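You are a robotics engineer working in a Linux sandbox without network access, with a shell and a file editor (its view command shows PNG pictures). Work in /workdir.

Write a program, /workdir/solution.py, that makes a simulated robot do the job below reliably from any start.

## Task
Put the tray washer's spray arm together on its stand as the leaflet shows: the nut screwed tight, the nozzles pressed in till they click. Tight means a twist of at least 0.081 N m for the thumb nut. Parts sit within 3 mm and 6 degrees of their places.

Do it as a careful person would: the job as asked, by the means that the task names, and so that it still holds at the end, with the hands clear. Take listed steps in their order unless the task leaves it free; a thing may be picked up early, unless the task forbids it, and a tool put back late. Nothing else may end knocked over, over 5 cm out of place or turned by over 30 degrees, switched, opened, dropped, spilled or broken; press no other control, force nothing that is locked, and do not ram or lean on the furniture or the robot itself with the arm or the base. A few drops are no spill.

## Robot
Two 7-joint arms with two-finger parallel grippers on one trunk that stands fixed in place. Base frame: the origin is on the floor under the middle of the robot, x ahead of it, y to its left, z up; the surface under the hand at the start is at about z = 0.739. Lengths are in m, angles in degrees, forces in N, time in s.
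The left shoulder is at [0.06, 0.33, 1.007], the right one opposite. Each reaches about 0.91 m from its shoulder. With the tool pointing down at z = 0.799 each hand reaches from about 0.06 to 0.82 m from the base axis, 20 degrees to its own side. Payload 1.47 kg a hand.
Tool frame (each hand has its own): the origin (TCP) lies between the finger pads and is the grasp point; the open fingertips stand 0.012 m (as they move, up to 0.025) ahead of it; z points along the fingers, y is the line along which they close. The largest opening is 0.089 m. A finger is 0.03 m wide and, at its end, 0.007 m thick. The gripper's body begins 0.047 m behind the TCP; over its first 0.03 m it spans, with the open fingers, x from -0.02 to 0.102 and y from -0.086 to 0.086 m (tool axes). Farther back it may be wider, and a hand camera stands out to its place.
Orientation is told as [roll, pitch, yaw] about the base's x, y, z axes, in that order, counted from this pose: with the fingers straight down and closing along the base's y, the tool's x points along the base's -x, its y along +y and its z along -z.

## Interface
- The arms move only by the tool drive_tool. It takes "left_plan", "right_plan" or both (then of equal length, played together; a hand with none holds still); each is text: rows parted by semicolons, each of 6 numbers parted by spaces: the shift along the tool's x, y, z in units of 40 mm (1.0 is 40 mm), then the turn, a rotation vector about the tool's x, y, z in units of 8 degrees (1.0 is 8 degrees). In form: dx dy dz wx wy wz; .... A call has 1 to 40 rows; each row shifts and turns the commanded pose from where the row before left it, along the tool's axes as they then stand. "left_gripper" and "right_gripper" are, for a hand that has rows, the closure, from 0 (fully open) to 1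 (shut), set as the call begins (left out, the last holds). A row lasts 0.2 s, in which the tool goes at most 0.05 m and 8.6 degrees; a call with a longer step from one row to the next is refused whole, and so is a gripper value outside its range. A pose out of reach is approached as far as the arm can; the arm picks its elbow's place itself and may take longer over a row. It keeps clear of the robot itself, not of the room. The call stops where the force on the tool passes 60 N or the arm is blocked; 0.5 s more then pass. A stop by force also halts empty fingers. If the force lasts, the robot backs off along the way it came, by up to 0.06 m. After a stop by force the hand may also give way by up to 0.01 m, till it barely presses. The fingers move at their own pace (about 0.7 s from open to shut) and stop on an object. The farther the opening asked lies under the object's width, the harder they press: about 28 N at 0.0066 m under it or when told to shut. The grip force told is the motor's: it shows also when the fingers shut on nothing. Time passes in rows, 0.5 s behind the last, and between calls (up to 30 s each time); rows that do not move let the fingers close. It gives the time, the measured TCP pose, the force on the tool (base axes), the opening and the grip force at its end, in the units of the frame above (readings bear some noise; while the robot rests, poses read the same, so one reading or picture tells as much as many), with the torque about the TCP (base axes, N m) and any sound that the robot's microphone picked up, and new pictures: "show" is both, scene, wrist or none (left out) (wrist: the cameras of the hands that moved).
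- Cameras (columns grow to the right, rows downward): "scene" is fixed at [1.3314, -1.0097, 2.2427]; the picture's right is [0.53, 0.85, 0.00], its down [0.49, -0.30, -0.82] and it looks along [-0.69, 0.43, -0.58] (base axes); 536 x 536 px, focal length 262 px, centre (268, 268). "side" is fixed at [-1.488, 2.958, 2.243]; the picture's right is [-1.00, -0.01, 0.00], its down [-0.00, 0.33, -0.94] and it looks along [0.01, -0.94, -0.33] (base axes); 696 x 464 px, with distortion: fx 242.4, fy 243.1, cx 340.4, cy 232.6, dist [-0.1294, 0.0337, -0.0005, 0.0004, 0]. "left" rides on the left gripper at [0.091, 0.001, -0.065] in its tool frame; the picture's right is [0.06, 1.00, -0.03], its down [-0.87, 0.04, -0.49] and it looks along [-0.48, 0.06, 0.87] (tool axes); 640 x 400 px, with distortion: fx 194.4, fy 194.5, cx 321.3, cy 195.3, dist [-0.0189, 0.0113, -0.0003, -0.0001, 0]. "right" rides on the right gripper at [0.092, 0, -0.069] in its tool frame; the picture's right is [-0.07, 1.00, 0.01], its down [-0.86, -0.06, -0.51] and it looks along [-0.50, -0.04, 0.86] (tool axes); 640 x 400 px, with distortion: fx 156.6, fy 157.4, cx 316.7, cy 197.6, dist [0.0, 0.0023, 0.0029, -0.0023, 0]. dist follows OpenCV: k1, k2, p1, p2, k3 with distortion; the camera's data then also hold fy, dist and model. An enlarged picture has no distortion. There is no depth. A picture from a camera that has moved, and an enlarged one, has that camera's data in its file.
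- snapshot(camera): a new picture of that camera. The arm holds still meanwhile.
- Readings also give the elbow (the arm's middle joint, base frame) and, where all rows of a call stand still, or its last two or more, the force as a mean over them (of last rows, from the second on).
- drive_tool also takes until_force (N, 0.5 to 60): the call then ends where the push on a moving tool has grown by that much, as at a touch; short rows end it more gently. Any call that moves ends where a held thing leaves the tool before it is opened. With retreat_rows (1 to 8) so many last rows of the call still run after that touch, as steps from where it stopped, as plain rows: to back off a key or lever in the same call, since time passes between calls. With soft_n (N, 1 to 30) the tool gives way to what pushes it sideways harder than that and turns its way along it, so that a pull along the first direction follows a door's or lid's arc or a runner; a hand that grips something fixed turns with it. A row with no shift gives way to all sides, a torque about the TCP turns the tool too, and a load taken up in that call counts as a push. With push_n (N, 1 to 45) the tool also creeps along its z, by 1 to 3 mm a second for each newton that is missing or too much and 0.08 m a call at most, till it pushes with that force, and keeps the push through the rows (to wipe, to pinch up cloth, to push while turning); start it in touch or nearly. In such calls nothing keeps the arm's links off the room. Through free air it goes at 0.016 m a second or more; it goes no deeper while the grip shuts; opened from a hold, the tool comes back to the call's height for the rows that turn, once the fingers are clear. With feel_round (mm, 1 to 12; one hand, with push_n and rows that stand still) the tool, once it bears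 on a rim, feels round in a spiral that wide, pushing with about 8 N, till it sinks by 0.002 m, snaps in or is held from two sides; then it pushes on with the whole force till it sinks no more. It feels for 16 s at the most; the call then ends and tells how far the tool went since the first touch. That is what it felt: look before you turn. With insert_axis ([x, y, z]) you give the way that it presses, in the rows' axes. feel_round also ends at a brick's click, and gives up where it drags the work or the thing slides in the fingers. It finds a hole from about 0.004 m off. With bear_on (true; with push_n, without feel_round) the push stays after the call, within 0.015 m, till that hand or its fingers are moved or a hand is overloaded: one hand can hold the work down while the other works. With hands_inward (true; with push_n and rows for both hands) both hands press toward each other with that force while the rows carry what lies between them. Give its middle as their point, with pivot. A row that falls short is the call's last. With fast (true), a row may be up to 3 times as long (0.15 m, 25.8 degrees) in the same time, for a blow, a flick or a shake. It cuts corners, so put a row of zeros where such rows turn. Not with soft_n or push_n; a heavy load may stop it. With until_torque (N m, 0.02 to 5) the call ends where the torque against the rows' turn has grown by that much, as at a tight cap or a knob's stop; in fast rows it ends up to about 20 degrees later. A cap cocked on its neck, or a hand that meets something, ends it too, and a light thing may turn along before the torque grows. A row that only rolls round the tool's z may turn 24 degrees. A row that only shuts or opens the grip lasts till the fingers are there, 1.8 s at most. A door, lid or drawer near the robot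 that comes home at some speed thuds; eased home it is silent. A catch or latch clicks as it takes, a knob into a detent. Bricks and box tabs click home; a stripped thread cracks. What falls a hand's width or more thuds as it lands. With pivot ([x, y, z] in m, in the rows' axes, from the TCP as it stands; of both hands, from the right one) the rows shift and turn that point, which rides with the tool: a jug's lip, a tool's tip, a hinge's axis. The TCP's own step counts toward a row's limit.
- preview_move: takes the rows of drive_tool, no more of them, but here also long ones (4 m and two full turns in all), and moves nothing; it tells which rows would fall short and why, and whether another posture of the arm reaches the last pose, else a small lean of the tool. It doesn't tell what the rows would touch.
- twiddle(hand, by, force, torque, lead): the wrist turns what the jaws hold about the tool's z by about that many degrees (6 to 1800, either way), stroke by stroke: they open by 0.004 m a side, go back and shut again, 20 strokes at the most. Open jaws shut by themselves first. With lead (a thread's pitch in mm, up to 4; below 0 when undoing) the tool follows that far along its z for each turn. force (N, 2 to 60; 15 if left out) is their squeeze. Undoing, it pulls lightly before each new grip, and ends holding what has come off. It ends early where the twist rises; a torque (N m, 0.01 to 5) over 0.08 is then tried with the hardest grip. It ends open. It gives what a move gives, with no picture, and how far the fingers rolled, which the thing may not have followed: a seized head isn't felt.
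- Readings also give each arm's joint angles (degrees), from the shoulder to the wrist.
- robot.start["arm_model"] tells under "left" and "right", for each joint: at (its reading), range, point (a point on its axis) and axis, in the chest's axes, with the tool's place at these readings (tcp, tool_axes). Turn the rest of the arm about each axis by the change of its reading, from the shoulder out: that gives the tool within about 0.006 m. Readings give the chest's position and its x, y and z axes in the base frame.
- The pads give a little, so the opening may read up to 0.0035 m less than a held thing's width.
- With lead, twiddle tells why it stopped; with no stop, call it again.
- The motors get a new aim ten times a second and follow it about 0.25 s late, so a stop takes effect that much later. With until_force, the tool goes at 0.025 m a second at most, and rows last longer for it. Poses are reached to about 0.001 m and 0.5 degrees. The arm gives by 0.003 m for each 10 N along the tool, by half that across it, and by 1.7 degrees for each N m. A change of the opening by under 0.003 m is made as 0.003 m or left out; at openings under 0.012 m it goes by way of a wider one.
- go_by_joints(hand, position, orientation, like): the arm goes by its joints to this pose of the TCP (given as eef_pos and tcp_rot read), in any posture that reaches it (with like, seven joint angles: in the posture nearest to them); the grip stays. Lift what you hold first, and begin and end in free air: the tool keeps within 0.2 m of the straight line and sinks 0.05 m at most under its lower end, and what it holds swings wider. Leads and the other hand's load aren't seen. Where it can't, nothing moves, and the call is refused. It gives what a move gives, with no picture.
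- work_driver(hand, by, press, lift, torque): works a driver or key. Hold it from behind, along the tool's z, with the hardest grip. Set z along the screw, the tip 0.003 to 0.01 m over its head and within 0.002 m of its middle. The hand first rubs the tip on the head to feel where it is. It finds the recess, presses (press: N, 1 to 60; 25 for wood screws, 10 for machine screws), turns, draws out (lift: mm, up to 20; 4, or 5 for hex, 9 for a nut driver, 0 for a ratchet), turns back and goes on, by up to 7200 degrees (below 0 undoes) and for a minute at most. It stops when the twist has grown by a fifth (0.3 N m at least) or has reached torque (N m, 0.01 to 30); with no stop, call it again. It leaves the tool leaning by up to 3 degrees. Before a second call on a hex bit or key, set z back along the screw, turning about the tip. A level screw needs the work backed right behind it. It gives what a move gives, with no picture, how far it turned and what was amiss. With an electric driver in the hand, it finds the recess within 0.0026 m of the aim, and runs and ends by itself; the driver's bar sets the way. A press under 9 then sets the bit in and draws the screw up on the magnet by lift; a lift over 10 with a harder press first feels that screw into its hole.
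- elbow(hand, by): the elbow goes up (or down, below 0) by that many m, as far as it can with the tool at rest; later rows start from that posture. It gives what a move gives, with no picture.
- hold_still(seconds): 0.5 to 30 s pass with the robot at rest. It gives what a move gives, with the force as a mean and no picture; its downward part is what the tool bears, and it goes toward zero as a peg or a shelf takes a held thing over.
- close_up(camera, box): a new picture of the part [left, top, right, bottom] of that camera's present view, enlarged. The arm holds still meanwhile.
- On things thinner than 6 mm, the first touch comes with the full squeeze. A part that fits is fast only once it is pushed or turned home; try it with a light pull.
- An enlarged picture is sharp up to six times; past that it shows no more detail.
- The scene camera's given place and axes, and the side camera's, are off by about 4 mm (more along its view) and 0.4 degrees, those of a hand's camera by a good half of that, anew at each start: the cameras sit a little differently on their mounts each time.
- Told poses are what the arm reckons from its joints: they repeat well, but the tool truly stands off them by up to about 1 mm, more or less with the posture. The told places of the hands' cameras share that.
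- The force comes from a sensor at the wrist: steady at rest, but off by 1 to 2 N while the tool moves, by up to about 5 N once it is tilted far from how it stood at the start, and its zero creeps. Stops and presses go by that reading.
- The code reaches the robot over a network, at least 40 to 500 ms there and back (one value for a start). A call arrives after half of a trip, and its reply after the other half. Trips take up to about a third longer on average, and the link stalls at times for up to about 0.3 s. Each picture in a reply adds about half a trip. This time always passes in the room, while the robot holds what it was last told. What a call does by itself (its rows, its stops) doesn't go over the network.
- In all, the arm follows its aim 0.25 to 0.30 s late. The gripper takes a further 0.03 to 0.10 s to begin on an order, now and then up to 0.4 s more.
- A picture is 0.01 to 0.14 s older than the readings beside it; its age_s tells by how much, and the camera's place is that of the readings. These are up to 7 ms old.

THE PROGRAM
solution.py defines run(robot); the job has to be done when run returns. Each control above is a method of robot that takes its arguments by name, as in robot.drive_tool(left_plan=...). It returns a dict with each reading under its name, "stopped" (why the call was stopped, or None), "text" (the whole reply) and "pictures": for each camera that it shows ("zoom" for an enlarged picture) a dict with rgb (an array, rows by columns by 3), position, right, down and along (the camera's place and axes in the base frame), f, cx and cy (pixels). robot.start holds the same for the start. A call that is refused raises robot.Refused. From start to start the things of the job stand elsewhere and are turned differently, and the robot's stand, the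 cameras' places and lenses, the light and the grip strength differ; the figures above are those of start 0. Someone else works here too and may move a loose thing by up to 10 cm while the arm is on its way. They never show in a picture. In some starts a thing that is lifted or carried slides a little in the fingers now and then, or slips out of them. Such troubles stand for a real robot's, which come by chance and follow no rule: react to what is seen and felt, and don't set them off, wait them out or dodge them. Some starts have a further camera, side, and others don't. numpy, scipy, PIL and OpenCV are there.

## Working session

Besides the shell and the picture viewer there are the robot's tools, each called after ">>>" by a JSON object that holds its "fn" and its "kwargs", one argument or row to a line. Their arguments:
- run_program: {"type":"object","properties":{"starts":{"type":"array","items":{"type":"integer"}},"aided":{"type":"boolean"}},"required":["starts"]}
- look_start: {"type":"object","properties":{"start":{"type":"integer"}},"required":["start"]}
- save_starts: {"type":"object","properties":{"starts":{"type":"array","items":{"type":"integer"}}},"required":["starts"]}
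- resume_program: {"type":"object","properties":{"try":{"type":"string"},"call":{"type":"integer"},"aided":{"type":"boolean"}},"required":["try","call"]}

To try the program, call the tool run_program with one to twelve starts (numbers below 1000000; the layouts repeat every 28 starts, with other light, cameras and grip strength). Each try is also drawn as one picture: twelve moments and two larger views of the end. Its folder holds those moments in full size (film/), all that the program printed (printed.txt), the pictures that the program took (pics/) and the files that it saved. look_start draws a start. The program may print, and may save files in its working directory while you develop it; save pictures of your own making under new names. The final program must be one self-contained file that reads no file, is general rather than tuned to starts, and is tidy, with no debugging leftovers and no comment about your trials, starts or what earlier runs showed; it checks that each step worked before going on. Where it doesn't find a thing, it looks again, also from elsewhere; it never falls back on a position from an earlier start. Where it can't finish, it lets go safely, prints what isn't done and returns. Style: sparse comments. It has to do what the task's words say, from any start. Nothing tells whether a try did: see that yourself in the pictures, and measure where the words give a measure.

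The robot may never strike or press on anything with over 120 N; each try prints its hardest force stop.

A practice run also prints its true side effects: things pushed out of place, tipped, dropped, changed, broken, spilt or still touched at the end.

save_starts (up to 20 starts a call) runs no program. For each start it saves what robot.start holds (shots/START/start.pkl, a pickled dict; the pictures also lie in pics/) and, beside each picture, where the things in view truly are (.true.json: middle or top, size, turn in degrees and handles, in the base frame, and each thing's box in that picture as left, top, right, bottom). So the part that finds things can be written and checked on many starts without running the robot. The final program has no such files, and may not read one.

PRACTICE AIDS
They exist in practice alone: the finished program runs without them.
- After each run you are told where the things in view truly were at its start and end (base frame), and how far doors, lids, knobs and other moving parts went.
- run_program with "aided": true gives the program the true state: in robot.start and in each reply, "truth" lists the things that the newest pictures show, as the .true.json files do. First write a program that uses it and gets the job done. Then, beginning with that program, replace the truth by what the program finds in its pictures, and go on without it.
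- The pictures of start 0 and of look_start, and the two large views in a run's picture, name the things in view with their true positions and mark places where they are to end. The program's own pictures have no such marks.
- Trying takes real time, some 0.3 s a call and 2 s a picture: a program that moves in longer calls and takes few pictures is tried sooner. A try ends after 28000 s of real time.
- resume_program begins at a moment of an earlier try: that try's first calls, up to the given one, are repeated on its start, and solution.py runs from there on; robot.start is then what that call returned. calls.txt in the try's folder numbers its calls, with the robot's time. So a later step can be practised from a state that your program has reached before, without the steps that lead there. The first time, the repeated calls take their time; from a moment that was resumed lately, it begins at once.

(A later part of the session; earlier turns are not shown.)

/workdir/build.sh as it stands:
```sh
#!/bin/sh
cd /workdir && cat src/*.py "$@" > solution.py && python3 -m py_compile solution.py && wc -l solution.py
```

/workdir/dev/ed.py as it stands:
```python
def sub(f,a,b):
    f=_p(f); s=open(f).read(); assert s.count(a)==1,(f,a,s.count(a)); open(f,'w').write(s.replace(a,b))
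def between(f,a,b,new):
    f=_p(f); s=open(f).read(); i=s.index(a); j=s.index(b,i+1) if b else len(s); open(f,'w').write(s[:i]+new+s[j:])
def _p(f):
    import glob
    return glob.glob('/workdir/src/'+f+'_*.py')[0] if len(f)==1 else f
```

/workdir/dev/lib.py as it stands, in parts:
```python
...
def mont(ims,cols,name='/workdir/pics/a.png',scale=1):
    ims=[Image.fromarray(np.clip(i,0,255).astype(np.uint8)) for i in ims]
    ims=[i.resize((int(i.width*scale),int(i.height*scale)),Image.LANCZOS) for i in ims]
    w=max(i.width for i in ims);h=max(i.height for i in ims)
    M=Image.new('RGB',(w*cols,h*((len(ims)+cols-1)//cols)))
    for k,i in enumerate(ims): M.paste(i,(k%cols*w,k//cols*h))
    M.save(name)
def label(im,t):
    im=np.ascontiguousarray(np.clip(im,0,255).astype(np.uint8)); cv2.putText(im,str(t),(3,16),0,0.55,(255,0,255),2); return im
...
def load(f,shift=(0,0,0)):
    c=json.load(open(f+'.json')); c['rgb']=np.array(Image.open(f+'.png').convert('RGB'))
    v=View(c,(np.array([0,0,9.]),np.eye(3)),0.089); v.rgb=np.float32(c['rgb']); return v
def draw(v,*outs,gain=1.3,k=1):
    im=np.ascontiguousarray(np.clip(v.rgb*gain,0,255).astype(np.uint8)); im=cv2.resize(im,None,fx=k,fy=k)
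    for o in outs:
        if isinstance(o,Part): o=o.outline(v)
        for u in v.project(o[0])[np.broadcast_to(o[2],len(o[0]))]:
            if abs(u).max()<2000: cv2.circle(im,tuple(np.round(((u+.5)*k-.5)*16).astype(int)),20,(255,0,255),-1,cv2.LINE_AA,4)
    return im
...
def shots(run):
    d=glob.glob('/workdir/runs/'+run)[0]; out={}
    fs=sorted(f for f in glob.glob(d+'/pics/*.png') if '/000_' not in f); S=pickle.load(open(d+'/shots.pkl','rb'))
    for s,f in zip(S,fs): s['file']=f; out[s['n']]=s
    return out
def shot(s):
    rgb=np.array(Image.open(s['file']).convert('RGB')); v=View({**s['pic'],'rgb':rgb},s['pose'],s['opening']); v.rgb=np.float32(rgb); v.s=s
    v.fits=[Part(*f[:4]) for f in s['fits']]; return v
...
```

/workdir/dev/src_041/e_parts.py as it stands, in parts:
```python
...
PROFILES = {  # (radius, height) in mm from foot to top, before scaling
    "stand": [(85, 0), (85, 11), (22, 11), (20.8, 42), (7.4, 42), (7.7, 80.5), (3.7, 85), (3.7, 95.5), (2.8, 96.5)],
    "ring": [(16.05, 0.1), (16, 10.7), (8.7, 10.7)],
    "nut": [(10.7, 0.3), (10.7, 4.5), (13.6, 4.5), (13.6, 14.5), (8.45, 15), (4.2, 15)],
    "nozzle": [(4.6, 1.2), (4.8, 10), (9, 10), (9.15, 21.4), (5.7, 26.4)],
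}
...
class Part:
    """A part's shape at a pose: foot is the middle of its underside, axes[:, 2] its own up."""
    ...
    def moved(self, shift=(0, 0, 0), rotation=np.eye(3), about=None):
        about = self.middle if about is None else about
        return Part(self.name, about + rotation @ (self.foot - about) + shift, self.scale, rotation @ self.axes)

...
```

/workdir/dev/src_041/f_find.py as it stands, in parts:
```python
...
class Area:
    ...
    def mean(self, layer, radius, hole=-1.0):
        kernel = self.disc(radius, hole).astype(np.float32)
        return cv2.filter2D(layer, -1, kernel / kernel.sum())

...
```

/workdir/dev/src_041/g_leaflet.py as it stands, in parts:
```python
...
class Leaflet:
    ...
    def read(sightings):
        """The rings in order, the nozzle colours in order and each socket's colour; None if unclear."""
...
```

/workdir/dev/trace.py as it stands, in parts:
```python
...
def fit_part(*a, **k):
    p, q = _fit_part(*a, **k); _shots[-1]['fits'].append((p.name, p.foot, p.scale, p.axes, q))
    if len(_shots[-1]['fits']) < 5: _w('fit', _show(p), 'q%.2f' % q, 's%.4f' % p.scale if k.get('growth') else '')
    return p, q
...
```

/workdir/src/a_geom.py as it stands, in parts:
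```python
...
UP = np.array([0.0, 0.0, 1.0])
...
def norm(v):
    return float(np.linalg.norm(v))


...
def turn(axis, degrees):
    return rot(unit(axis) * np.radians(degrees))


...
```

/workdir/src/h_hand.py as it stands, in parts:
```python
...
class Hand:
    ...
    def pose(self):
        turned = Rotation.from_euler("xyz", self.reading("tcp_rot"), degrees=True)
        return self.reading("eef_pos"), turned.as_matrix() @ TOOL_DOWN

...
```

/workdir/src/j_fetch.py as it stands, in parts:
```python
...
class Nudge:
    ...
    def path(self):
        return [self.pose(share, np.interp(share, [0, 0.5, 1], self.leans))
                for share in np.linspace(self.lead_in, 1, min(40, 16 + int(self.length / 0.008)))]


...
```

```bash
cd /workdir && grep -n "plan_bar_turn (\|= examine\|> take\b\|put_down\|!!\|= find_bar\|= sight_bar" runs/042_start1/log.txt | sed 's/  */ /g' | cut -c1-150 | head -24; awk '/= plan_bar_turn/{c=14} c-->0' runs/042_start1/log.txt | sed 's/  */ /g' | grep "#" | cut -c1-130 | head -9
```

```text
29: = plan_bar_turn (left, ([599.6 146.8 821] y130 l0), -50) 
36: = sight_bar <bar [681 51 803.8] y129.8 t0.0 err[1 -0 -1.2] tt0> 
45: = sight_bar <bar [680.1 49.6 803.9] y78.7 t0.0 err[0.1 -0.4 -1.1] tt0> 
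46: = find_bar left 
61: = examine <green [612.8 146.6 745.5] y0.0 t0.0 err[-0.2 0.6 -1.5] tt180> 
64: > take <green [612.8 146.6 745.5] y0.0 t0.0 err[-0.2 0.6 -1.5] tt180> left ([612.8 146.6 766.4] y-60 l0)
230: = sight_bar <bar [680.1 51 803.4] y78.7 t0.0> 
231: = find_bar left 
237: > take <blue [551 -272 758.1] y0.0 t0.0> right ([551 -272 783] y135 l0)
300: = sight_bar <bar [680.1 52.9 804.6] y77.0 t0.0 err[0.1 1.9 -0.4] tt0> 
301: = find_bar right 
307: > take <blue [566 -197 758.1] y0.0 t0.0 err[1 1 -1.9] tt0> left ([565.8 -196.7 785.2] y120 l-10)
367: = sight_bar <bar [679.8 51 803.9] y75.7 t0.0 err[0.8 0 -1.1] tt0> 
368: = find_bar left 
374: > take <blue [584 -311 758.1] y0.0 t0.0 err[1 3 -1.9] tt0> right ([584 -311 783] y-165 l0)
437: = sight_bar <bar [678.9 51.3 802.8] y74.6 t0.0 err[-0.1 0.3 -2.2] tt0> 
438: = find_bar right 
444: > take <blue [596 -236 758.1] y0.0 t0.0 err[0 3 -1.9] tt0> left ([595.3 -235.3 786.6] y135 l-20)
509: = sight_bar <bar [680.1 50.8 804.1] y75.1 t0.0> 
510: = find_bar left 
516: > take <red [521 -230 758.1] y0.0 t0.0> right ([521 -230 783] y-165 l0)
579: = sight_bar <bar [680.1 52.1 803.3] y72.8 t0.0 err[0.1 0.1 -1.7] tt0> 
580: = find_bar right 
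586: > take <red [626 -278 758.1] y0.0 t0.0 err[0 2 -1.9] tt0> left ([623.3 -275.3 787.1] y135 l-30)
 #21 t184 drive l gripper=0.438 p[499.8 230 1150.2] r[0 -10 -120] F[0.3 0.1 0.1] w49.7 T-0.01 
 #22 t187 go_by r p[520 -550.8 1120.2] r[-0 0 155] F[0.1 0.2 0.3] w88.8 T0.0 
 #23 t189 go_by l p[599.2 146.8 875.3] r[0 0 130] F[0.2 -0.2 0] w49.7 T0.01 
 #24 close_up l
 #25 t191 drive l p[600.3 147.4 862.3] r[0 0 130] F[0 -0.1 -0.2] w49.7 T-0.01 
 #26 t194 drive l until_force=4 p[600.5 147.2 819.7] r[0 0 130] F[-0.1 -0.4 0] w49.7 T0.0 
 #27 t199 drive l until_force=4 p[710.4 170.6 820.3] r[0 -0 76] F[0.2 -0.4 0] w49.7 T0.0 
 #28 t200 drive l p[710 171.3 875.1] r[0 -0 76] F[0.1 -0.2 -0.4] w49.7 T-0.01 
```

>>> {"fn": "resume_program", "kwargs": {
  "try": "041_start3",
  "call": 583,
  "aided": true
}}

```text
start 3: the program ran to its end; ended at 1059 s after 178 calls; force stops 0; side effects: none; picture: runs/043_start3/film.png
truly, at the start (base frame, m): spindle stand middle [0.717, -0.049, 0.788], turned -69.0 degrees; black bearing ring middle [0.705, 0.153, 0.744], turned -84.0 degrees; yellow bearing ring middle [0.71, -0.235, 0.744], turned -61.0 degrees; spray arm middle [0.483, 0.135, 0.748], turned -89.0 degrees; red nozzle middle [0.588, -0.198, 0.759], turned 164.0 degrees; blue nozzle middle [0.557, -0.264, 0.759], turned 73.0 degrees; blue nozzle middle [0.607, -0.244, 0.759], turned 131.0 degrees; blue nozzle middle [0.569, -0.151, 0.759], turned -171.0 degrees; blue nozzle middle [0.519, -0.171, 0.759], turned 24.0 degrees; red nozzle middle [0.538, -0.218, 0.759], turned 72.0 degrees; thumb nut middle [0.684, 0.241, 0.746], turned -61.0 degrees; nozzle holder middle [0.563, -0.208, 0.747], turned -68.0 degrees
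truly, at the end (base frame, m): spindle stand middle [0.719, -0.049, 0.788], turned -69.0 degrees; yellow bearing ring middle [0.719, -0.05, 0.817], turned -54.0 degrees; spray arm middle [0.72, -0.049, 0.802], turned -92.0 degrees; red nozzle middle [0.725, 0.095, 0.815], turned 101.0 degrees; blue nozzle middle [0.723, 0.047, 0.815], turned 158.0 degrees; blue nozzle middle [0.718, -0.097, 0.815], turned 131.0 degrees; blue nozzle middle [0.716, -0.146, 0.815], turned -76.0 degrees; blue nozzle middle [0.721, -0.001, 0.815], turned 35.0 degrees; red nozzle middle [0.714, -0.194, 0.815], turned 144.0 degrees; thumb nut middle [0.719, -0.049, 0.831], turned 37.0 degrees
The spray arm is assembled.
```

>>> {"fn": "resume_program", "kwargs": {
  "try": "041_start10",
  "call": 332,
  "aided": true
}}

```text
start 10: the program ran to its end; ended at 844 s after 286 calls; force stops 0; side effects: none; picture: runs/044_start10/film.png
truly, at the start (base frame, m): spindle stand middle [0.629, -0.024, 0.785], turned 76.0 degrees; yellow bearing ring middle [0.673, -0.18, 0.743], turned 94.0 degrees; black bearing ring middle [0.639, -0.285, 0.743], turned 79.0 degrees; spray arm middle [0.825, -0.151, 0.747], turned 86.0 degrees; red nozzle middle [0.702, 0.174, 0.757], turned -174.0 degrees; blue nozzle middle [0.753, 0.224, 0.757], turned -126.0 degrees; blue nozzle middle [0.701, 0.223, 0.757], turned 92.0 degrees; blue nozzle middle [0.704, 0.126, 0.757], turned 27.0 degrees; blue nozzle middle [0.754, 0.176, 0.757], turned -55.0 degrees; red nozzle middle [0.756, 0.127, 0.757], turned 63.0 degrees; thumb nut middle [0.566, 0.1, 0.745], turned 116.0 degrees; leaflet middle [0.429, -0.118, 0.868], turned 93.0 degrees; descaling basin middle [0.337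, 0.392, 0.779], turned 129.0 degrees; citric acid box middle [0.382, -0.435, 0.801], turned 45.0 degrees; nozzle holder middle [0.728, 0.175, 0.746], turned 92.0 degrees
truly, at the end (base frame, m): spindle stand middle [0.629, -0.024, 0.785], turned 76.0 degrees; black bearing ring middle [0.629, -0.025, 0.814], turned 141.0 degrees; spray arm middle [0.629, -0.024, 0.799], turned 114.0 degrees; red nozzle middle [0.685, -0.152, 0.812], turned 61.0 degrees; blue nozzle middle [0.666, -0.109, 0.812], turned -32.0 degrees; blue nozzle middle [0.648, -0.067, 0.812], turned 116.0 degrees; blue nozzle middle [0.591, 0.061, 0.812], turned 120.0 degrees; blue nozzle middle [0.61, 0.018, 0.812], turned -31.0 degrees; red nozzle middle [0.573, 0.104, 0.812], turned 10.0 degrees; thumb nut middle [0.629, -0.024, 0.827], turned 170.0 degrees; citric acid box middle [0.382, -0.435, 0.801], turned 45.0 degrees; descaling basin middle [0.337, 0.392, 0.779], turned 129.0 degrees
The spray arm is assembled.
```

```bash
cd /workdir && cat > /tmp/t.py <<'EOF'
exec(open('/workdir/dev/lib.py').read())
import collections
c=collections.Counter()
for f in glob.glob('/workdir/shots/*/pics/*scene.true.json'):
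    T=json.load(open(f)); T=T if isinstance(T,list) else T.get('things') or list(T.values())[0]
    for t in T:
        if t['name'] in('thumb nut','spray arm') or 'ring' in t['name'] or 'nozzle' in t['name']: c[t['name'],t.get('tilt')]+=1
print(c)
ims=[]
for run,ns in (('041_start1',None),('042_start1',None)):
    S=shots(run); k=0
    for n,s in S.items():
        if s['fits'] and s['fits'][-1][0]=='green':
            t=s['truth'].get('thumb nut',[{}])[0]; print(run,n,t.get('tilt'),t.get('centre'),'q%.2f'%s['fits'][-1][4]); k+=1
            if (run[2]=='1' and k==1) or (run[2]=='2' and k in(1,2,3,6,7)): ims.append(label(draw(shot(s)),f"{run} {n} {t.get('tilt')}"))
mont(ims,3,scale=.75)
EOF
python3 /tmp/t.py
```

```text
Counter({('blue nozzle', 0): 96, ('red nozzle', 0): 48, ('black bearing ring', 0): 24, ('yellow bearing ring', 0): 24, ('spray arm', 0): 24, ('thumb nut', 0): 24, ('nozzle holder', 0): 16})
041_start1 108 0 [0.664, 0.199, 0.747] q0.51
041_start1 122 180 [0.613, 0.146, 0.747] q0.15
041_start1 149 180 [0.613, 0.146, 0.747] q0.21
041_start1 151 180 [0.613, 0.146, 0.747] q0.34
041_start1 179 180 [0.613, 0.146, 0.747] q0.23
041_start1 206 180 [0.613, 0.146, 0.747] q0.17
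041_start1 208 180 [0.613, 0.146, 0.747] q0.25
042_start1 34 180 [0.613, 0.146, 0.747] q0.32
042_start1 37 180 [0.613, 0.146, 0.747] q0.45
042_start1 42 180 [0.613, 0.146, 0.802] q0.35
042_start1 47 180 [0.68, 0.05, 0.875] q0.33
042_start1 56 180 [0.679, 0.051, 0.842] q0.37
042_start1 60 180 [0.679, 0.051, 0.842] q0.41
042_start1 125 None None q0.40
042_start1 365 None None q0.38
042_start1 374 180 [0.679, 0.051, 0.834] q0.40
```

View /workdir/pics/a.png

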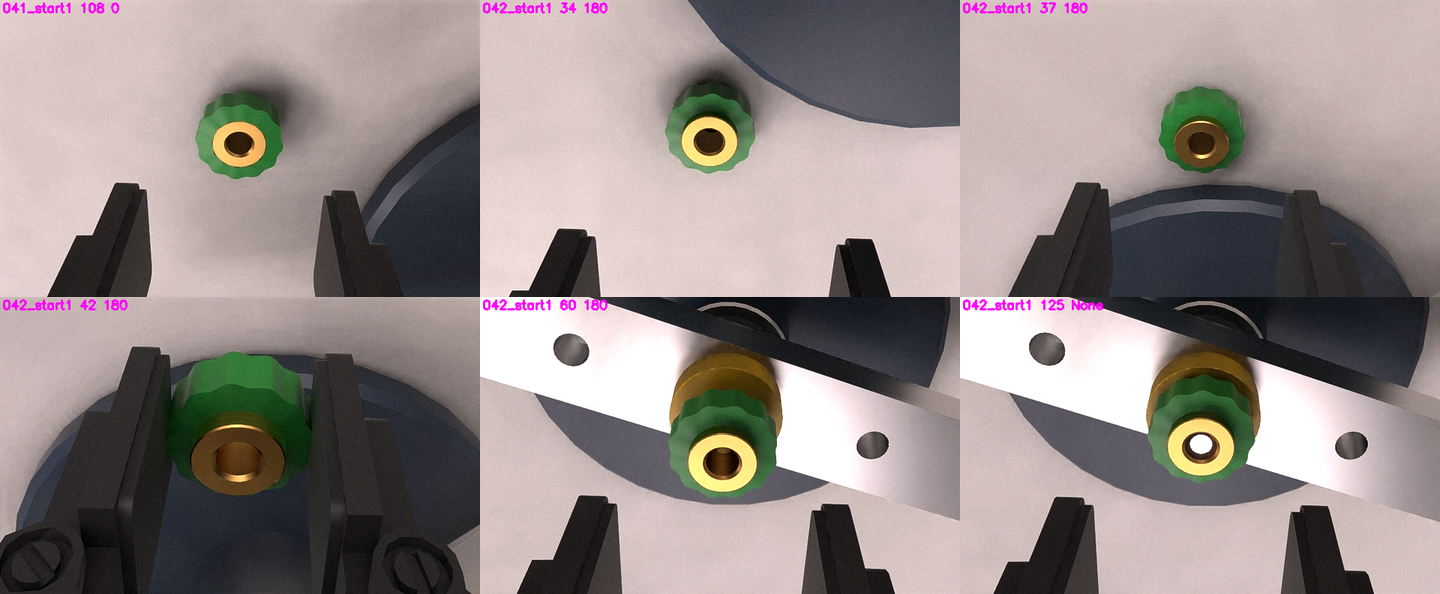

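```bash
cd /workdir && cat > /tmp/t.py <<'EOF'
exec(open('/workdir/dev/lib.py').read())
import os
P={'old':PROFILES['nut'],
 'a':[(4.2,0),(8.45,0),(8.45,3),(13.6,4.5),(13.6,14.5),(8.45,15),(4.2,15)],
 'b':[(4.2,0),(8.45,0),(8.45,3.6),(13.6,3.6),(13.6,14.5),(8.45,15),(4.2,15)],
 'c':[(4.2,0),(8.45,0),(8.45,3),(13.6,3.6),(13.6,14.5),(8.45,15),(4.2,15)]}
items=[]
for d in sorted(glob.glob('/workdir/runs/0[34][127]_*')):
    if not os.path.exists(d+'/shots.pkl') or d[-10:].startswith('031') : continue
    S=shots(os.path.basename(d))
    for n,s in S.items():
        t=s['truth'].get('thumb nut')
        if t and s['fits'] and s['fits'][-1][0]=='green' and t[0].get('tilt') in (0,1,179,180) and s['fits'][-1][4]>.3: items.append((d[-11:],n,s,t[0]))
print(len(items))
res={k:[] for k in P}
for d,n,s,t in items[::2]+[i for i in items[1::2] if i[3]['tilt']>90]:
    v=shot(s); c=np.array(t['centre']); inv=t['tilt']>90; inhand=norm(v.pose[0]-c)<.03
    for k in P:
        PROFILES['nut']=P[k]; up=Part('green',c-UP*.0085,s['scale']); q=[]
        for g in (up,up.moved(rotation=turn([1,0,0],180))):
            p,qq=fit_part([v],g,np.eye(3)*.003); q.append((qq,p))
        right,wrong=q[::-1] if inv else q
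        res[k].append((inv,inhand,right[0],right[0]-wrong[0],*(right[1].middle-c)*1e3))
for k,r in res.items():
    r=np.array(r)
    for inv,inh in((0,0),(0,1),(1,0),(1,1)):
        a=r[(r[:,0]==inv)&(r[:,1]==inh)]; print(k,'inv',inv,'hand',inh,len(a),'q %.2f'%a[:,2].mean(),'margin %.3f min %.3f'%(a[:,3].mean(),a[:,3].min()),'xy rms %.2f'%np.sqrt((a[:,4:6]**2).sum(1).mean()),'z %.2f+-%.2f'%(a[:,6].mean(),a[:,6].std()))
EOF
python3 /tmp/t.py
```

```text
153
old inv 0 hand 0 54 q 0.51 margin 0.188 min 0.000 xy rms 2.04 z 1.66+-2.06
old inv 0 hand 1 18 q 0.44 margin 0.190 min -0.034 xy rms 1.59 z 0.55+-0.91
old inv 1 hand 0 6 q 0.32 margin -0.065 min -0.084 xy rms 2.80 z 3.37+-1.05
old inv 1 hand 1 2 q 0.27 margin -0.065 min -0.085 xy rms 3.34 z -5.32+-0.10
a inv 0 hand 0 54 q 0.51 margin 0.135 min 0.002 xy rms 2.04 z 1.66+-2.06
a inv 0 hand 1 18 q 0.45 margin 0.129 min -0.013 xy rms 1.65 z 0.65+-0.96
a inv 1 hand 0 6 q 0.48 margin 0.094 min 0.010 xy rms 3.25 z 3.65+-0.66
a inv 1 hand 1 2 q 0.42 margin 0.082 min 0.075 xy rms 0.53 z -0.22+-0.06
b inv 0 hand 0 54 q 0.49 margin 0.121 min 0.000 xy rms 1.84 z 1.36+-1.80
b inv 0 hand 1 18 q 0.44 margin 0.119 min -0.038 xy rms 1.52 z 0.31+-0.93
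b inv 1 hand 0 6 q 0.48 margin 0.096 min 0.002 xy rms 2.66 z 2.03+-1.26
b inv 1 hand 1 2 q 0.41 margin 0.073 min 0.061 xy rms 1.04 z -2.22+-0.06
c inv 0 hand 0 54 q 0.49 margin 0.117 min -0.003 xy rms 1.84 z 1.36+-1.80
c inv 0 hand 1 18 q 0.44 margin 0.130 min -0.015 xy rms 1.52 z 0.31+-0.93
c inv 1 hand 0 6 q 0.48 margin 0.091 min 0.006 xy rms 2.95 z 2.80+-0.94
c inv 1 hand 1 2 q 0.37 margin 0.034 min 0.019 xy rms 0.55 z -1.76+-0.23
```

```bash
cd /workdir && python3 - <<'EOF'
exec(open('/workdir/dev/ed.py').read())
sub('e','"nut": [(10.7, 0.3), (10.7, 4.5), (13.6, 4.5),','"nut": [(4.2, 0), (8.45, 0), (8.45, 3), (13.6, 4.5),')
EOF
./build.sh dev/resume.py dev/trace.py
```

```text
2162 solution.py
```

>>> {"fn": "resume_program", "kwargs": {
  "try": "041_start1",
  "call": 117,
  "aided": true
}}

```text
start 1: the program ran to its end; ended at 731 s after 414 calls; force stops 0; side effects: none; picture: runs/045_start1/film.png
truly, at the start (base frame, m): spindle stand middle [0.679, 0.051, 0.789], turned -88.0 degrees; black bearing ring middle [0.766, -0.118, 0.744], turned -79.0 degrees; yellow bearing ring middle [0.688, 0.319, 0.744], turned -59.0 degrees; spray arm middle [0.469, 0.272, 0.749], turned -106.0 degrees; red nozzle middle [0.52, -0.231, 0.76], turned 129.0 degrees; blue nozzle middle [0.583, -0.314, 0.76], turned -155.0 degrees; blue nozzle middle [0.551, -0.272, 0.76], turned -169.0 degrees; blue nozzle middle [0.565, -0.198, 0.76], turned -172.0 degrees; blue nozzle middle [0.596, -0.239, 0.76], turned -105.0 degrees; red nozzle middle [0.627, -0.28, 0.76], turned 37.0 degrees; thumb nut middle [0.664, 0.199, 0.747], turned -65.0 degrees; nozzle holder middle [0.574, -0.256, 0.748], turned -53.0 degrees
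truly, at the end (base frame, m): spindle stand middle [0.68, 0.051, 0.789], turned -88.0 degrees; black bearing ring middle [0.68, 0.051, 0.789], turned -127.0 degrees; yellow bearing ring middle [0.68, 0.051, 0.82], turned -142.0 degrees; spray arm middle [0.68, 0.05, 0.805], turned 79.0 degrees; red nozzle middle [0.652, -0.096, 0.818], turned 180.0 degrees; blue nozzle middle [0.661, -0.047, 0.818], turned -104.0 degrees; blue nozzle middle [0.671, 0.002, 0.818], turned 137.0 degrees; blue nozzle middle [0.689, 0.099, 0.818], turned 145.0 degrees; blue nozzle middle [0.698, 0.148, 0.818], turned -161.0 degrees; red nozzle middle [0.707, 0.197, 0.818], turned -20.0 degrees; thumb nut middle [0.68, 0.051, 0.834], turned 28.0 degrees
The spray arm is assembled.
```

```bash
cd /workdir && grep -n "green" runs/045_start1/log.txt | grep "= examine\|> take\b\|put_down\|!!\|= confirm" | sed 's/  */ /g' | cut -c1-150 | head -24; grep "green" runs/045_start1/log.txt | tail -2 | cut -c1-140
```

```text
61: = examine <green [612.8 146.4 745.8] y59.4 t180.0 err[-0.2 0.4 -1.2] tt180> 
64: > take <green [612.8 146.4 745.8] y59.4 t180.0 err[-0.2 0.4 -1.2] tt180> right ([599.6 154.1 764.8] y150 l-62)
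73: = confirm <green [612.1 146.1 745.8] y58.2 t180.0 err[-0.9 0.1 -1.2] tt180> 
104: = examine <green [419.5 119.2 752.2] y60.1 t90.0 err[-0.5 0.2 -1.8] tt90> 
107: > take <green [419.5 119.2 752.2] y60.1 t90.0 err[-0.5 0.2 -1.8] tt90> right ([399.6 130.7 766.2] y150 l-56)
116: = confirm <green [419.3 119.4 752.2] y60.2 t90.0 err[-0.7 0.4 -1.8] tt90> 
148: = examine <green [418.9 120.1 745.8] y0.0 t0.0 err[-0.1 0.1 -1.2] tt0> 
151: > take <green [418.9 120.1 745.8] y0.0 t0.0 err[-0.1 0.1 -1.2] tt0> left ([418.9 120.1 766.7] y150 l0)
159: = confirm <green [419.1 120.2 745.8] y0.0 t0.0 err[0.1 0.2 -1.2] tt0> 
 > rise_over left <green [680.1 50.7 832.7] y0.3 t0.0 err[0.1 -0.3 -1.3] tt0>
  fit <green [680.3 50.9 834.8] y0.3 t0.0 err[0.3 -0.1 0.8] tt0> q0.50 
```

```bash
cd /workdir; rm -rf dev/src_045; cp -r src dev/src_045; ./build.sh dev/trace.py
```

```text
2137 solution.py
```

>>> {"fn": "run_program", "kwargs": {
  "starts": [56,57,59,60,62,63,64,66,67,68,70,72],
  "aided": true
}}

```text
start 56: the program ran to its end; ended at 711 s after 489 calls; force stops 0; side effects: none; picture: runs/046_start56/film.png
truly, at the start (base frame, m): spindle stand middle [0.709, 0.075, 0.787], turned -90.0 degrees; black bearing ring middle [0.878, 0.375, 0.744], turned -89.0 degrees; yellow bearing ring middle [0.766, 0.298, 0.744], turned -95.0 degrees; spray arm middle [0.523, 0.222, 0.749], turned -81.0 degrees; red nozzle middle [0.557, -0.27, 0.759], turned 68.0 degrees; blue nozzle middle [0.545, -0.172, 0.759], turned 56.0 degrees; blue nozzle middle [0.604, -0.215, 0.759], turned 38.0 degrees; blue nozzle middle [0.598, -0.166, 0.759], turned 164.0 degrees; blue nozzle middle [0.551, -0.221, 0.759], turned -100.0 degrees; red nozzle middle [0.61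, -0.263, 0.759], turned -74.0 degrees; thumb nut middle [0.75, -0.086, 0.747], turned -99.0 degrees; nozzle holder middle [0.578, -0.218, 0.748], turned -83.0 degrees
truly, at the end (base frame, m): spindle stand middle [0.709, 0.075, 0.787], turned -90.0 degrees; black bearing ring middle [0.709, 0.074, 0.787], turned -57.0 degrees; yellow bearing ring middle [0.71, 0.074, 0.816], turned -107.0 degrees; spray arm middle [0.709, 0.074, 0.802], turned 145.0 degrees; red nozzle middle [0.593, 0.155, 0.814], turned 110.0 degrees; blue nozzle middle [0.748, 0.047, 0.814], turned 98.0 degrees; blue nozzle middle [0.632, 0.128, 0.814], turned 4.0 degrees; blue nozzle middle [0.671, 0.101, 0.814], turned -159.0 degrees; blue nozzle middle [0.787, 0.02, 0.814], turned -45.0 degrees; thumb nut middle [0.709, 0.075, 0.83], turned -99.0 degrees
The spray arm is assembled.

start 57: the program ran to its end; ended at 987 s after 612 calls; force stops 0; side effects: none; picture: runs/046_start57/film.png
truly, at the start (base frame, m): spindle stand middle [0.679, 0.051, 0.789], turned -88.0 degrees; black bearing ring middle [0.766, -0.118, 0.744], turned -79.0 degrees; yellow bearing ring middle [0.688, 0.319, 0.744], turned -59.0 degrees; spray arm middle [0.469, 0.272, 0.749], turned -106.0 degrees; red nozzle middle [0.52, -0.231, 0.76], turned 129.0 degrees; blue nozzle middle [0.583, -0.314, 0.76], turned -155.0 degrees; blue nozzle middle [0.551, -0.272, 0.76], turned -169.0 degrees; blue nozzle middle [0.565, -0.198, 0.76], turned -172.0 degrees; blue nozzle middle [0.596, -0.239, 0.76], turned -105.0 degrees; red nozzle middle [0.627, -0.28, 0.76], turned 37.0 degrees; thumb nut middle [0.664, 0.199, 0.747], turned -65.0 degrees; nozzle holder middle [0.574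, -0.256, 0.748], turned -53.0 degrees
truly, at the end (base frame, m): spindle stand middle [0.68, 0.051, 0.789], turned -88.0 degrees; black bearing ring middle [0.679, 0.051, 0.789], turned -77.0 degrees; yellow bearing ring middle [0.68, 0.051, 0.82], turned -87.0 degrees; spray arm middle [0.679, 0.051, 0.805], turned 135.0 degrees; red nozzle middle [0.574, 0.156, 0.817], turned 99.0 degrees; blue nozzle middle [0.644, 0.086, 0.818], turned -174.0 degrees; blue nozzle middle [0.75, -0.019, 0.817], turned -169.0 degrees; blue nozzle middle [0.714, 0.016, 0.817], turned -153.0 degrees; blue nozzle middle [0.609, 0.121, 0.817], turned -91.0 degrees; red nozzle middle [0.785, -0.054, 0.817], turned -22.0 degrees; thumb nut middle [0.68, 0.051, 0.834], turned 170.0 degrees
The spray arm is assembled.

start 59: the program ran to its end; ended at 825 s after 658 calls; force stops 0; side effects: none; picture: runs/046_start59/film.png
truly, at the start (base frame, m): spindle stand middle [0.717, -0.049, 0.788], turned -69.0 degrees; black bearing ring middle [0.705, 0.153, 0.744], turned -84.0 degrees; yellow bearing ring middle [0.71, -0.235, 0.744], turned -61.0 degrees; spray arm middle [0.483, 0.135, 0.748], turned -89.0 degrees; red nozzle middle [0.588, -0.198, 0.759], turned 164.0 degrees; blue nozzle middle [0.557, -0.264, 0.759], turned 73.0 degrees; blue nozzle middle [0.607, -0.244, 0.759], turned 131.0 degrees; blue nozzle middle [0.569, -0.151, 0.759], turned -171.0 degrees; blue nozzle middle [0.519, -0.171, 0.759], turned 24.0 degrees; red nozzle middle [0.538, -0.218, 0.759], turned 72.0 degrees; thumb nut middle [0.684, 0.241, 0.746], turned -61.0 degrees; nozzle holder middle [0.563, -0.208, 0.747], turned -68.0 degrees
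truly, at the end (base frame, m): spindle stand middle [0.717, -0.049, 0.788], turned -69.0 degrees; black bearing ring middle [0.717, -0.05, 0.787], turned -104.0 degrees; yellow bearing ring middle [0.717, -0.05, 0.817], turned -49.0 degrees; spray arm middle [0.717, -0.05, 0.802], turned 122.0 degrees; red nozzle middle [0.793, -0.173, 0.815], turned 137.0 degrees; blue nozzle middle [0.692, -0.009, 0.815], turned -134.0 degrees; blue nozzle middle [0.742, -0.091, 0.815], turned -31.0 degrees; blue nozzle middle [0.768, -0.132, 0.815], turned -131.0 degrees; blue nozzle middle [0.667, 0.033, 0.815], turned 13.0 degrees; red nozzle middle [0.641, 0.074, 0.814], turned 45.0 degrees; thumb nut middle [0.717, -0.049, 0.831], turned 36.0 degrees
The spray arm is assembled.

start 60: the program ran to its end; ended at 1015 s after 699 calls; force stops 0; side effects: none; picture: runs/046_start60/film.png
truly, at the start (base frame, m): spindle stand middle [0.652, 0.0, 0.796], turned 81.0 degrees; yellow bearing ring middle [0.652, -0.304, 0.753], turned 35.0 degrees; black bearing ring middle [0.558, -0.26, 0.753], turned 81.0 degrees; spray arm middle [0.794, -0.283, 0.758], turned 84.0 degrees; red nozzle middle [0.678, 0.218, 0.768], turned 4.0 degrees; blue nozzle middle [0.744, 0.25, 0.768], turned 114.0 degrees; blue nozzle middle [0.693, 0.266, 0.768], turned 19.0 degrees; blue nozzle middle [0.664, 0.171, 0.768], turned 126.0 degrees; blue nozzle middle [0.73, 0.203, 0.768], turned -21.0 degrees; red nozzle middle [0.715, 0.155, 0.768], turned -90.0 degrees; thumb nut middle [0.566, 0.128, 0.755], turned 98.0 degrees; leaflet middle [0.405, 0.083, 0.883], turned 84.0 degrees; descaling basin middle [0.522, 0.48, 0.79], turned 82.0 degrees; nozzle holder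 middle [0.704, 0.211, 0.756], turned 73.0 degrees
truly, at the end (base frame, m): spindle stand middle [0.652, 0.0, 0.796], turned 81.0 degrees; yellow bearing ring middle [0.653, 0.0, 0.796], turned 65.0 degrees; black bearing ring middle [0.653, 0.0, 0.826], turned 105.0 degrees; spray arm middle [0.653, 0.0, 0.811], turned 43.0 degrees; red nozzle middle [0.678, 0.218, 0.768], turned 4.0 degrees; blue nozzle middle [0.583, -0.065, 0.823], turned 152.0 degrees; blue nozzle middle [0.723, 0.065, 0.823], turned -31.0 degrees; blue nozzle middle [0.618, -0.033, 0.824], turned 92.0 degrees; blue nozzle middle [0.688, 0.032, 0.823], turned -62.0 degrees; red nozzle middle [0.548, -0.098, 0.823], turned -166.0 degrees; thumb nut middle [0.652, 0.0, 0.839], turned -96.0 degrees; descaling basin middle [0.522, 0.48, 0.79], turned 82.0 degrees; citric acid box middle [0.345, -0.497, 0.772], turned 119.0 degrees
#452 a blue nozzle did not click
#492 a blue nozzle did not click
#698 the red nozzle was not found
Stopped: the red nozzle was not found. Not done: pressing in a red nozzle, trying the nut once more.

start 62: the program ran to its end; ended at 580 s after 454 calls; force stops 0; side effects: none; picture: runs/046_start62/film.png
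truly, at the start (base frame, m): spindle stand middle [0.572, -0.069, 0.792], turned 88.0 degrees; yellow bearing ring middle [0.679, -0.168, 0.748], turned -134.0 degrees; spray arm middle [0.874, -0.127, 0.753], turned 103.0 degrees; red nozzle middle [0.609, 0.128, 0.763], turned 88.0 degrees; blue nozzle middle [0.665, 0.177, 0.763], turned 137.0 degrees; blue nozzle middle [0.662, 0.076, 0.763], turned 37.0 degrees; blue nozzle middle [0.607, 0.078, 0.763], turned 133.0 degrees; blue nozzle middle [0.663, 0.126, 0.763], turned -50.0 degrees; red nozzle middle [0.611, 0.179, 0.763], turned -137.0 degrees; thumb nut middle [0.503, 0.204, 0.75], turned 99.0 degrees; leaflet middle [0.387, -0.069, 0.872], turned 100.0 degrees; descaling basin middle [0.369, 0.421, 0.784], turned 131.0 degrees
truly, at the end (base frame, m): spindle stand middle [0.573, -0.069, 0.792], turned 87.0 degrees; black bearing ring middle [0.573, -0.069, 0.822], turned 121.0 degrees; spray arm middle [0.572, -0.069, 0.807], turned 111.0 degrees; red nozzle middle [0.625, -0.204, 0.82], turned 110.0 degrees; blue nozzle middle [0.537, 0.022, 0.82], turned 83.0 degrees; blue nozzle middle [0.59, -0.114, 0.82], turned 59.0 degrees; blue nozzle middle [0.607, -0.159, 0.82], turned -173.0 degrees; blue nozzle middle [0.555, -0.023, 0.82], turned -31.0 degrees; red nozzle middle [0.52, 0.067, 0.82], turned 168.0 degrees; thumb nut middle [0.573, -0.069, 0.836], turned 144.0 degrees; descaling basin middle [0.369, 0.421, 0.784], turned 131.0 degrees; citric acid box middle [0.314, -0.521, 0.768], turned 80.0 degrees
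The spray arm is assembled.

start 63: the program ran to its end; ended at 524 s after 419 calls; force stops 0; side effects: none; picture: runs/046_start63/film.png
truly, at the start (base frame, m): spindle stand middle [0.588, -0.028, 0.783], turned 127.0 degrees; yellow bearing ring middle [0.677, -0.267, 0.739], turned 55.0 degrees; black bearing ring middle [0.604, -0.312, 0.739], turned 82.0 degrees; spray arm middle [0.855, -0.169, 0.744], turned 57.0 degrees; red nozzle middle [0.688, 0.173, 0.754], turned 16.0 degrees; blue nozzle middle [0.658, 0.242, 0.754], turned -135.0 degrees; blue nozzle middle [0.679, 0.288, 0.754], turned -26.0 degrees; blue nozzle middle [0.638, 0.196, 0.754], turned -141.0 degrees; blue nozzle middle [0.708, 0.22, 0.754], turned -120.0 degrees; red nozzle middle [0.729, 0.266, 0.754], turned -62.0 degrees; thumb nut middle [0.55, 0.23, 0.741], turned 102.0 degrees; leaflet middle [0.337, 0.002, 0.863], turned 89.0 degrees; descaling basin middle [0.31, 0.479, 0.778], turned 121.0 degrees
truly, at the end (base frame, m): spindle stand middle [0.589, -0.028, 0.783], turned 126.0 degrees; yellow bearing ring middle [0.589, -0.028, 0.783], turned 88.0 degrees; black bearing ring middle [0.589, -0.028, 0.813], turned 115.0 degrees; spray arm middle [0.589, -0.028, 0.798], turned 103.0 degrees; red nozzle middle [0.622, -0.17, 0.811], turned 29.0 degrees; blue nozzle middle [0.611, -0.123, 0.811], turned -167.0 degrees; blue nozzle middle [0.578, 0.019, 0.811], turned 13.0 degrees; blue nozzle middle [0.6, -0.075, 0.811], turned 84.0 degrees; blue nozzle middle [0.567, 0.066, 0.811], turned -94.0 degrees; red nozzle middle [0.556, 0.114, 0.811], turned -109.0 degrees; thumb nut middle [0.589, -0.028, 0.827], turned 122.0 degrees; citric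 acid box middle [0.363, -0.439, 0.759], turned 79.0 degrees; descaling basin middle [0.31, 0.479, 0.778], turned 121.0 degrees
The spray arm is assembled.

start 64: the program ran to its end; ended at 635 s after 403 calls; force stops 0; side effects: none; picture: runs/046_start64/film.png
truly, at the start (base frame, m): spindle stand middle [0.642, 0.012, 0.798], turned 91.0 degrees; yellow bearing ring middle [0.594, -0.153, 0.753], turned 108.0 degrees; black bearing ring middle [0.628, -0.383, 0.753], turned 75.0 degrees; spray arm middle [0.845, -0.172, 0.757], turned 102.0 degrees; red nozzle middle [0.704, 0.278, 0.768], turned 59.0 degrees; blue nozzle middle [0.75, 0.247, 0.768], turned -37.0 degrees; blue nozzle middle [0.675, 0.235, 0.768], turned -133.0 degrees; blue nozzle middle [0.693, 0.161, 0.768], turned 59.0 degrees; blue nozzle middle [0.647, 0.192, 0.768], turned 57.0 degrees; red nozzle middle [0.721, 0.204, 0.768], turned -19.0 degrees; thumb nut middle [0.599, 0.24, 0.755], turned 65.0 degrees; leaflet middle [0.417, 0.089, 0.87], turned 79.0 degrees; descaling basin middle [0.409, 0.462, 0.792], turned 134.0 degrees
truly, at the end (base frame, m): spindle stand middle [0.642, 0.012, 0.798], turned 91.0 degrees; yellow bearing ring middle [0.642, 0.012, 0.797], turned 122.0 degrees; black bearing ring middle [0.642, 0.012, 0.828], turned 101.0 degrees; spray arm middle [0.641, 0.012, 0.813], turned 38.0 degrees; red nozzle middle [0.758, 0.104, 0.826], turned -8.0 degrees; blue nozzle middle [0.564, -0.049, 0.826], turned -60.0 degrees; blue nozzle middle [0.719, 0.073, 0.826], turned -142.0 degrees; blue nozzle middle [0.68, 0.043, 0.826], turned 21.0 degrees; blue nozzle middle [0.603, -0.019, 0.826], turned 38.0 degrees; red nozzle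 middle [0.525, -0.08, 0.826], turned -40.0 degrees; thumb nut middle [0.642, 0.012, 0.842], turned 162.0 degrees; descaling basin middle [0.409, 0.462, 0.792], turned 134.0 degrees; citric acid box middle [0.29, -0.413, 0.772], turned 97.0 degrees
The spray arm is assembled.

start 66: the program ran to its end; ended at 496 s after 414 calls; force stops 0; side effects: none; picture: runs/046_start66/film.png
truly, at the start (base frame, m): spindle stand middle [0.629, -0.024, 0.785], turned 76.0 degrees; yellow bearing ring middle [0.673, -0.18, 0.743], turned 94.0 degrees; black bearing ring middle [0.639, -0.285, 0.743], turned 79.0 degrees; spray arm middle [0.825, -0.151, 0.747], turned 86.0 degrees; red nozzle middle [0.702, 0.174, 0.757], turned -174.0 degrees; blue nozzle middle [0.753, 0.224, 0.757], turned -126.0 degrees; blue nozzle middle [0.701, 0.223, 0.757], turned 92.0 degrees; blue nozzle middle [0.704, 0.126, 0.757], turned 27.0 degrees; blue nozzle middle [0.754, 0.176, 0.757], turned -55.0 degrees; red nozzle middle [0.756, 0.127, 0.757], turned 63.0 degrees; thumb nut middle [0.566, 0.1, 0.745], turned 116.0 degrees; leaflet middle [0.429, -0.118, 0.868], turned 93.0 degrees; citric acid box middle [0.382, -0.435, 0.801], turned 45.0 degrees; descaling basin middle [0.337, 0.392, 0.779], turned 129.0 degrees
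truly, at the end (base frame, m): spindle stand middle [0.627, -0.025, 0.785], turned 76.0 degrees; yellow bearing ring middle [0.628, -0.026, 0.785], turned 109.0 degrees; black bearing ring middle [0.628, -0.026, 0.814], turned 103.0 degrees; spray arm middle [0.628, -0.026, 0.799], turned 93.0 degrees; red nozzle middle [0.634, -0.166, 0.812], turned -141.0 degrees; blue nozzle middle [0.632, -0.119, 0.812], turned -122.0 degrees; blue nozzle middle [0.626, 0.021, 0.812], turned 92.0 degrees; blue nozzle middle [0.63, -0.072, 0.812], turned -59.0 degrees; blue nozzle middle [0.624, 0.067, 0.812], turned -83.0 degrees; red nozzle middle [0.622, 0.114, 0.812], turned 5.0 degrees; thumb nut middle [0.627, -0.025, 0.827], turned 169.0 degrees; citric acid box middle [0.382, -0.435, 0.801], turned 45.0 degrees; descaling basin middle [0.337, 0.392, 0.779], turned 129.0 degrees
The spray arm is assembled.

start 67: the program ran to its end; ended at 604 s after 444 calls; force stops 0; side effects: none; picture: runs/046_start67/film.png
truly, at the start (base frame, m): spindle stand middle [0.618, -0.047, 0.795], turned 91.0 degrees; yellow bearing ring middle [0.596, -0.472, 0.753], turned 104.0 degrees; black bearing ring middle [0.644, -0.233, 0.753], turned 50.0 degrees; spray arm middle [0.739, -0.311, 0.757], turned 92.0 degrees; red nozzle middle [0.679, 0.149, 0.767], turned -85.0 degrees; blue nozzle middle [0.728, 0.134, 0.767], turned -9.0 degrees; blue nozzle middle [0.706, 0.241, 0.767], turned 74.0 degrees; blue nozzle middle [0.692, 0.195, 0.767], turned -115.0 degrees; blue nozzle middle [0.742, 0.18, 0.767], turned -179.0 degrees; red nozzle middle [0.755, 0.226, 0.767], turned 74.0 degrees; thumb nut middle [0.556, 0.126, 0.755], turned 50.0 degrees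; leaflet middle [0.408, -0.038, 0.873], turned 89.0 degrees; descaling basin middle [0.42, 0.371, 0.789], turned 68.0 degrees
truly, at the end (base frame, m): spindle stand middle [0.618, -0.048, 0.795], turned 91.0 degrees; yellow bearing ring middle [0.617, -0.048, 0.794], turned 149.0 degrees; black bearing ring middle [0.617, -0.048, 0.823], turned 64.0 degrees; spray arm middle [0.618, -0.048, 0.809], turned -121.0 degrees; red nozzle middle [0.547, -0.167, 0.821], turned -129.0 degrees; blue nozzle middle [0.642, -0.008, 0.821], turned -26.0 degrees; blue nozzle middle [0.594, -0.088, 0.821], turned 59.0 degrees; blue nozzle middle [0.571, -0.127, 0.821], turned -145.0 degrees; blue nozzle middle [0.665, 0.032, 0.821], turned 164.0 degrees; red nozzle middle [0.689, 0.071, 0.821], turned 148.0 degrees; thumb nut middle [0.618, -0.048, 0.836], turned -26.0 degrees; citric acid box middle [0.345, -0.588, 0.772], turned 56.0 degrees; descaling basin middle [0.42, 0.371, 0.789], turned 68.0 degrees
The spray arm is assembled.

start 68: the simulator could not run this start; take another

start 70: the program ran to its end; ended at 673 s after 464 calls; force stops 0; side effects: none; picture: runs/046_start70/film.png
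truly, at the start (base frame, m): spindle stand middle [0.619, -0.113, 0.784], turned 93.0 degrees; yellow bearing ring middle [0.496, -0.321, 0.739], turned 87.0 degrees; black bearing ring middle [0.598, -0.401, 0.739], turned 60.0 degrees; spray arm middle [0.881, -0.298, 0.744], turned 99.0 degrees; red nozzle middle [0.702, 0.14, 0.755], turned 0.0 degrees; blue nozzle middle [0.775, 0.123, 0.755], turned 81.0 degrees; blue nozzle middle [0.677, 0.184, 0.755], turned -167.0 degrees; blue nozzle middle [0.728, 0.096, 0.755], turned 55.0 degrees; blue nozzle middle [0.724, 0.211, 0.755], turned -123.0 degrees; red nozzle middle [0.75, 0.167, 0.755], turned 156.0 degrees; thumb nut middle [0.583, 0.003, 0.742], turned 93.0 degrees; leaflet middle [0.392, -0.055, 0.858], turned 99.0 degrees; descaling basin middle [0.35, 0.288, 0.774], turned 41.0 degrees
truly, at the end (base frame, m): spindle stand middle [0.62, -0.112, 0.784], turned 93.0 degrees; yellow bearing ring middle [0.62, -0.112, 0.783], turned 105.0 degrees; black bearing ring middle [0.619, -0.113, 0.813], turned 91.0 degrees; spray arm middle [0.619, -0.113, 0.799], turned 68.0 degrees; red nozzle middle [0.566, -0.248, 0.811], turned 38.0 degrees; blue nozzle middle [0.655, -0.022, 0.811], turned -4.0 degrees; blue nozzle middle [0.602, -0.158, 0.812], turned -66.0 degrees; blue nozzle middle [0.584, -0.203, 0.811], turned 50.0 degrees; blue nozzle middle [0.637, -0.067, 0.811], turned -162.0 degrees; red nozzle middle [0.673, 0.023, 0.811], turned 117.0 degrees; thumb nut middle [0.62, -0.112, 0.828], turned 132.0 degrees; citric acid box middle [0.379, -0.62, 0.761], turned 101.0 degrees
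The spray arm is assembled.

start 72: the program ran to its end; ended at 1007 s after 693 calls; force stops 0; side effects: none; picture: runs/046_start72/film.png
truly, at the start (base frame, m): spindle stand middle [0.739, 0.03, 0.786], turned -93.0 degrees; yellow bearing ring middle [0.753, 0.309, 0.742], turned -105.0 degrees; black bearing ring middle [0.699, -0.26, 0.742], turned -118.0 degrees; spray arm middle [0.537, 0.162, 0.746], turned -111.0 degrees; red nozzle middle [0.597, -0.266, 0.757], turned -162.0 degrees; blue nozzle middle [0.598, -0.152, 0.757], turned 179.0 degrees; blue nozzle middle [0.621, -0.222, 0.757], turned -14.0 degrees; blue nozzle middle [0.645, -0.178, 0.757], turned 152.0 degrees; blue nozzle middle [0.55, -0.24, 0.757], turned 115.0 degrees; red nozzle middle [0.574, -0.196, 0.757], turned -78.0 degrees; thumb nut middle [0.77, 0.238, 0.744], turned -89.0 degrees; nozzle holder middle [0.597, -0.209, 0.745], turned -119.0 degrees
truly, at the end (base frame, m): spindle stand middle [0.74, 0.03, 0.786], turned -93.0 degrees; yellow bearing ring middle [0.739, 0.029, 0.785], turned -44.0 degrees; black bearing ring middle [0.74, 0.029, 0.815], turned 20.0 degrees; spray arm middle [0.739, 0.029, 0.8], turned -58.0 degrees; red nozzle middle [0.816, -0.094, 0.813], turned 155.0 degrees; blue nozzle middle [0.688, 0.111, 0.813], turned 150.0 degrees; blue nozzle middle [0.79, -0.053, 0.813], turned -55.0 degrees; blue nozzle middle [0.714, 0.07, 0.813], turned 123.0 degrees; blue nozzle middle [0.765, -0.012, 0.813], turned 175.0 degrees; red nozzle middle [0.663, 0.152, 0.813], turned -104.0 degrees; thumb nut middle [0.74, 0.03, 0.829], turned -130.0 degrees
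#230 the blue nozzle has left the fingers
The spray arm is assembled.
```

```bash
cd /workdir; n=$(grep -n "> press_in red" runs/046_start60/log.txt | tail -1 | cut -d: -f1); tail -n +$n runs/046_start60/log.txt | grep -v "go_by\|snapshot\| drive \|survey\|go_and_look" | sed 's/  */ /g' | cut -c1-130 | head -40; grep -h "plan_bar_turn (" runs/046*/log.txt | head
```

```text
> press_in red 143 False
 > insert red 143
 > fetch red .
 > search red 0
 #618 close_up l
 #627 close_up r
 > take_stock (10) . (red)
 > uncover 
 > plan_bar_turn <bar [652.7 0.3 811.3] y42.7 t0.0 err[-0.3 0.3 0.3] tt0>
 > examine <red [677 217 768.1] y0.0 t0.0 err[-1 -1 0.1] tt0>
 #634 close_up l
 #636 close_up l
 fit <red [678.5 218.4 767] y0.0 t0.1 err[0.5 0.4 -1] tt0> q0.60 
 fit <red [678.7 218.3 771.8] y-0.0 t176.1 err[0.7 0.3 3.8] tt0> q0.47 
 fit <red [679.6 222.8 769.7] y-15.1 t91.1 err[1.6 4.8 1.7] tt0> q0.32 
 fit <red [676.7 222.4 769.7] y14.3 t94.5 err[-1.3 4.4 1.7] tt0> q0.28 
 = examine <red [678.5 218.4 767] y0.0 t0.0 err[0.5 0.4 -1] tt0> 
 > uncover 
 > plan_bar_turn <bar [652.7 0.3 811.3] y42.7 t0.0 err[-0.3 0.3 0.3] tt0>
 > take <red [678.5 218.4 767] y0.0 t0.0 err[0.5 0.4 -1] tt0> left ([678.1 218.6 794.7] y165 l-10)
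 > confirm left <red [678.5 218.4 767] y0.0 t0.0 err[0.5 0.4 -1] tt0>
 #639 close_up l
 fit <red [678.4 218.5 767] y0.0 t0.0 err[0.4 0.5 -1] tt0> q0.65 
 > look_round left <red [678.5 218.4 767] y0.0 t0.0 err[0.5 0.4 -1] tt0>
 > take_stock (.) . (red, blue)
 > search red 1
 #647 close_up l
 #656 close_up r
 > take_stock (10) . (red)
 > uncover 
 > plan_bar_turn <bar [652.7 0.3 811.3] y42.7 t0.0 err[-0.3 0.3 0.3] tt0>
 > examine <red [677 217 768.1] y0.0 t0.0 err[-1 -1 0.1] tt0>
 #663 close_up l
 #665 close_up l
 fit <red [678.2 218.7 766.7] y0.0 t0.1 err[0.2 0.7 -1.3] tt0> q0.63 
 fit <red [678.3 218.9 772.3] y-0.1 t175.6 err[0.3 0.9 4.3] tt0> q0.47 
 fit <red [678.3 221.2 770.7] y-5.6 t115.7 err[0.3 3.2 2.7] tt0> q0.31 
 fit <red [678.5 223.1 769.5] y-3.2 t89.1 err[0.5 5.1 1.5] tt0> q0.30 
 = examine <red [678.2 218.7 766.7] y0.0 t0.0 err[0.2 0.7 -1.3] tt0> 
 > uncover 
```

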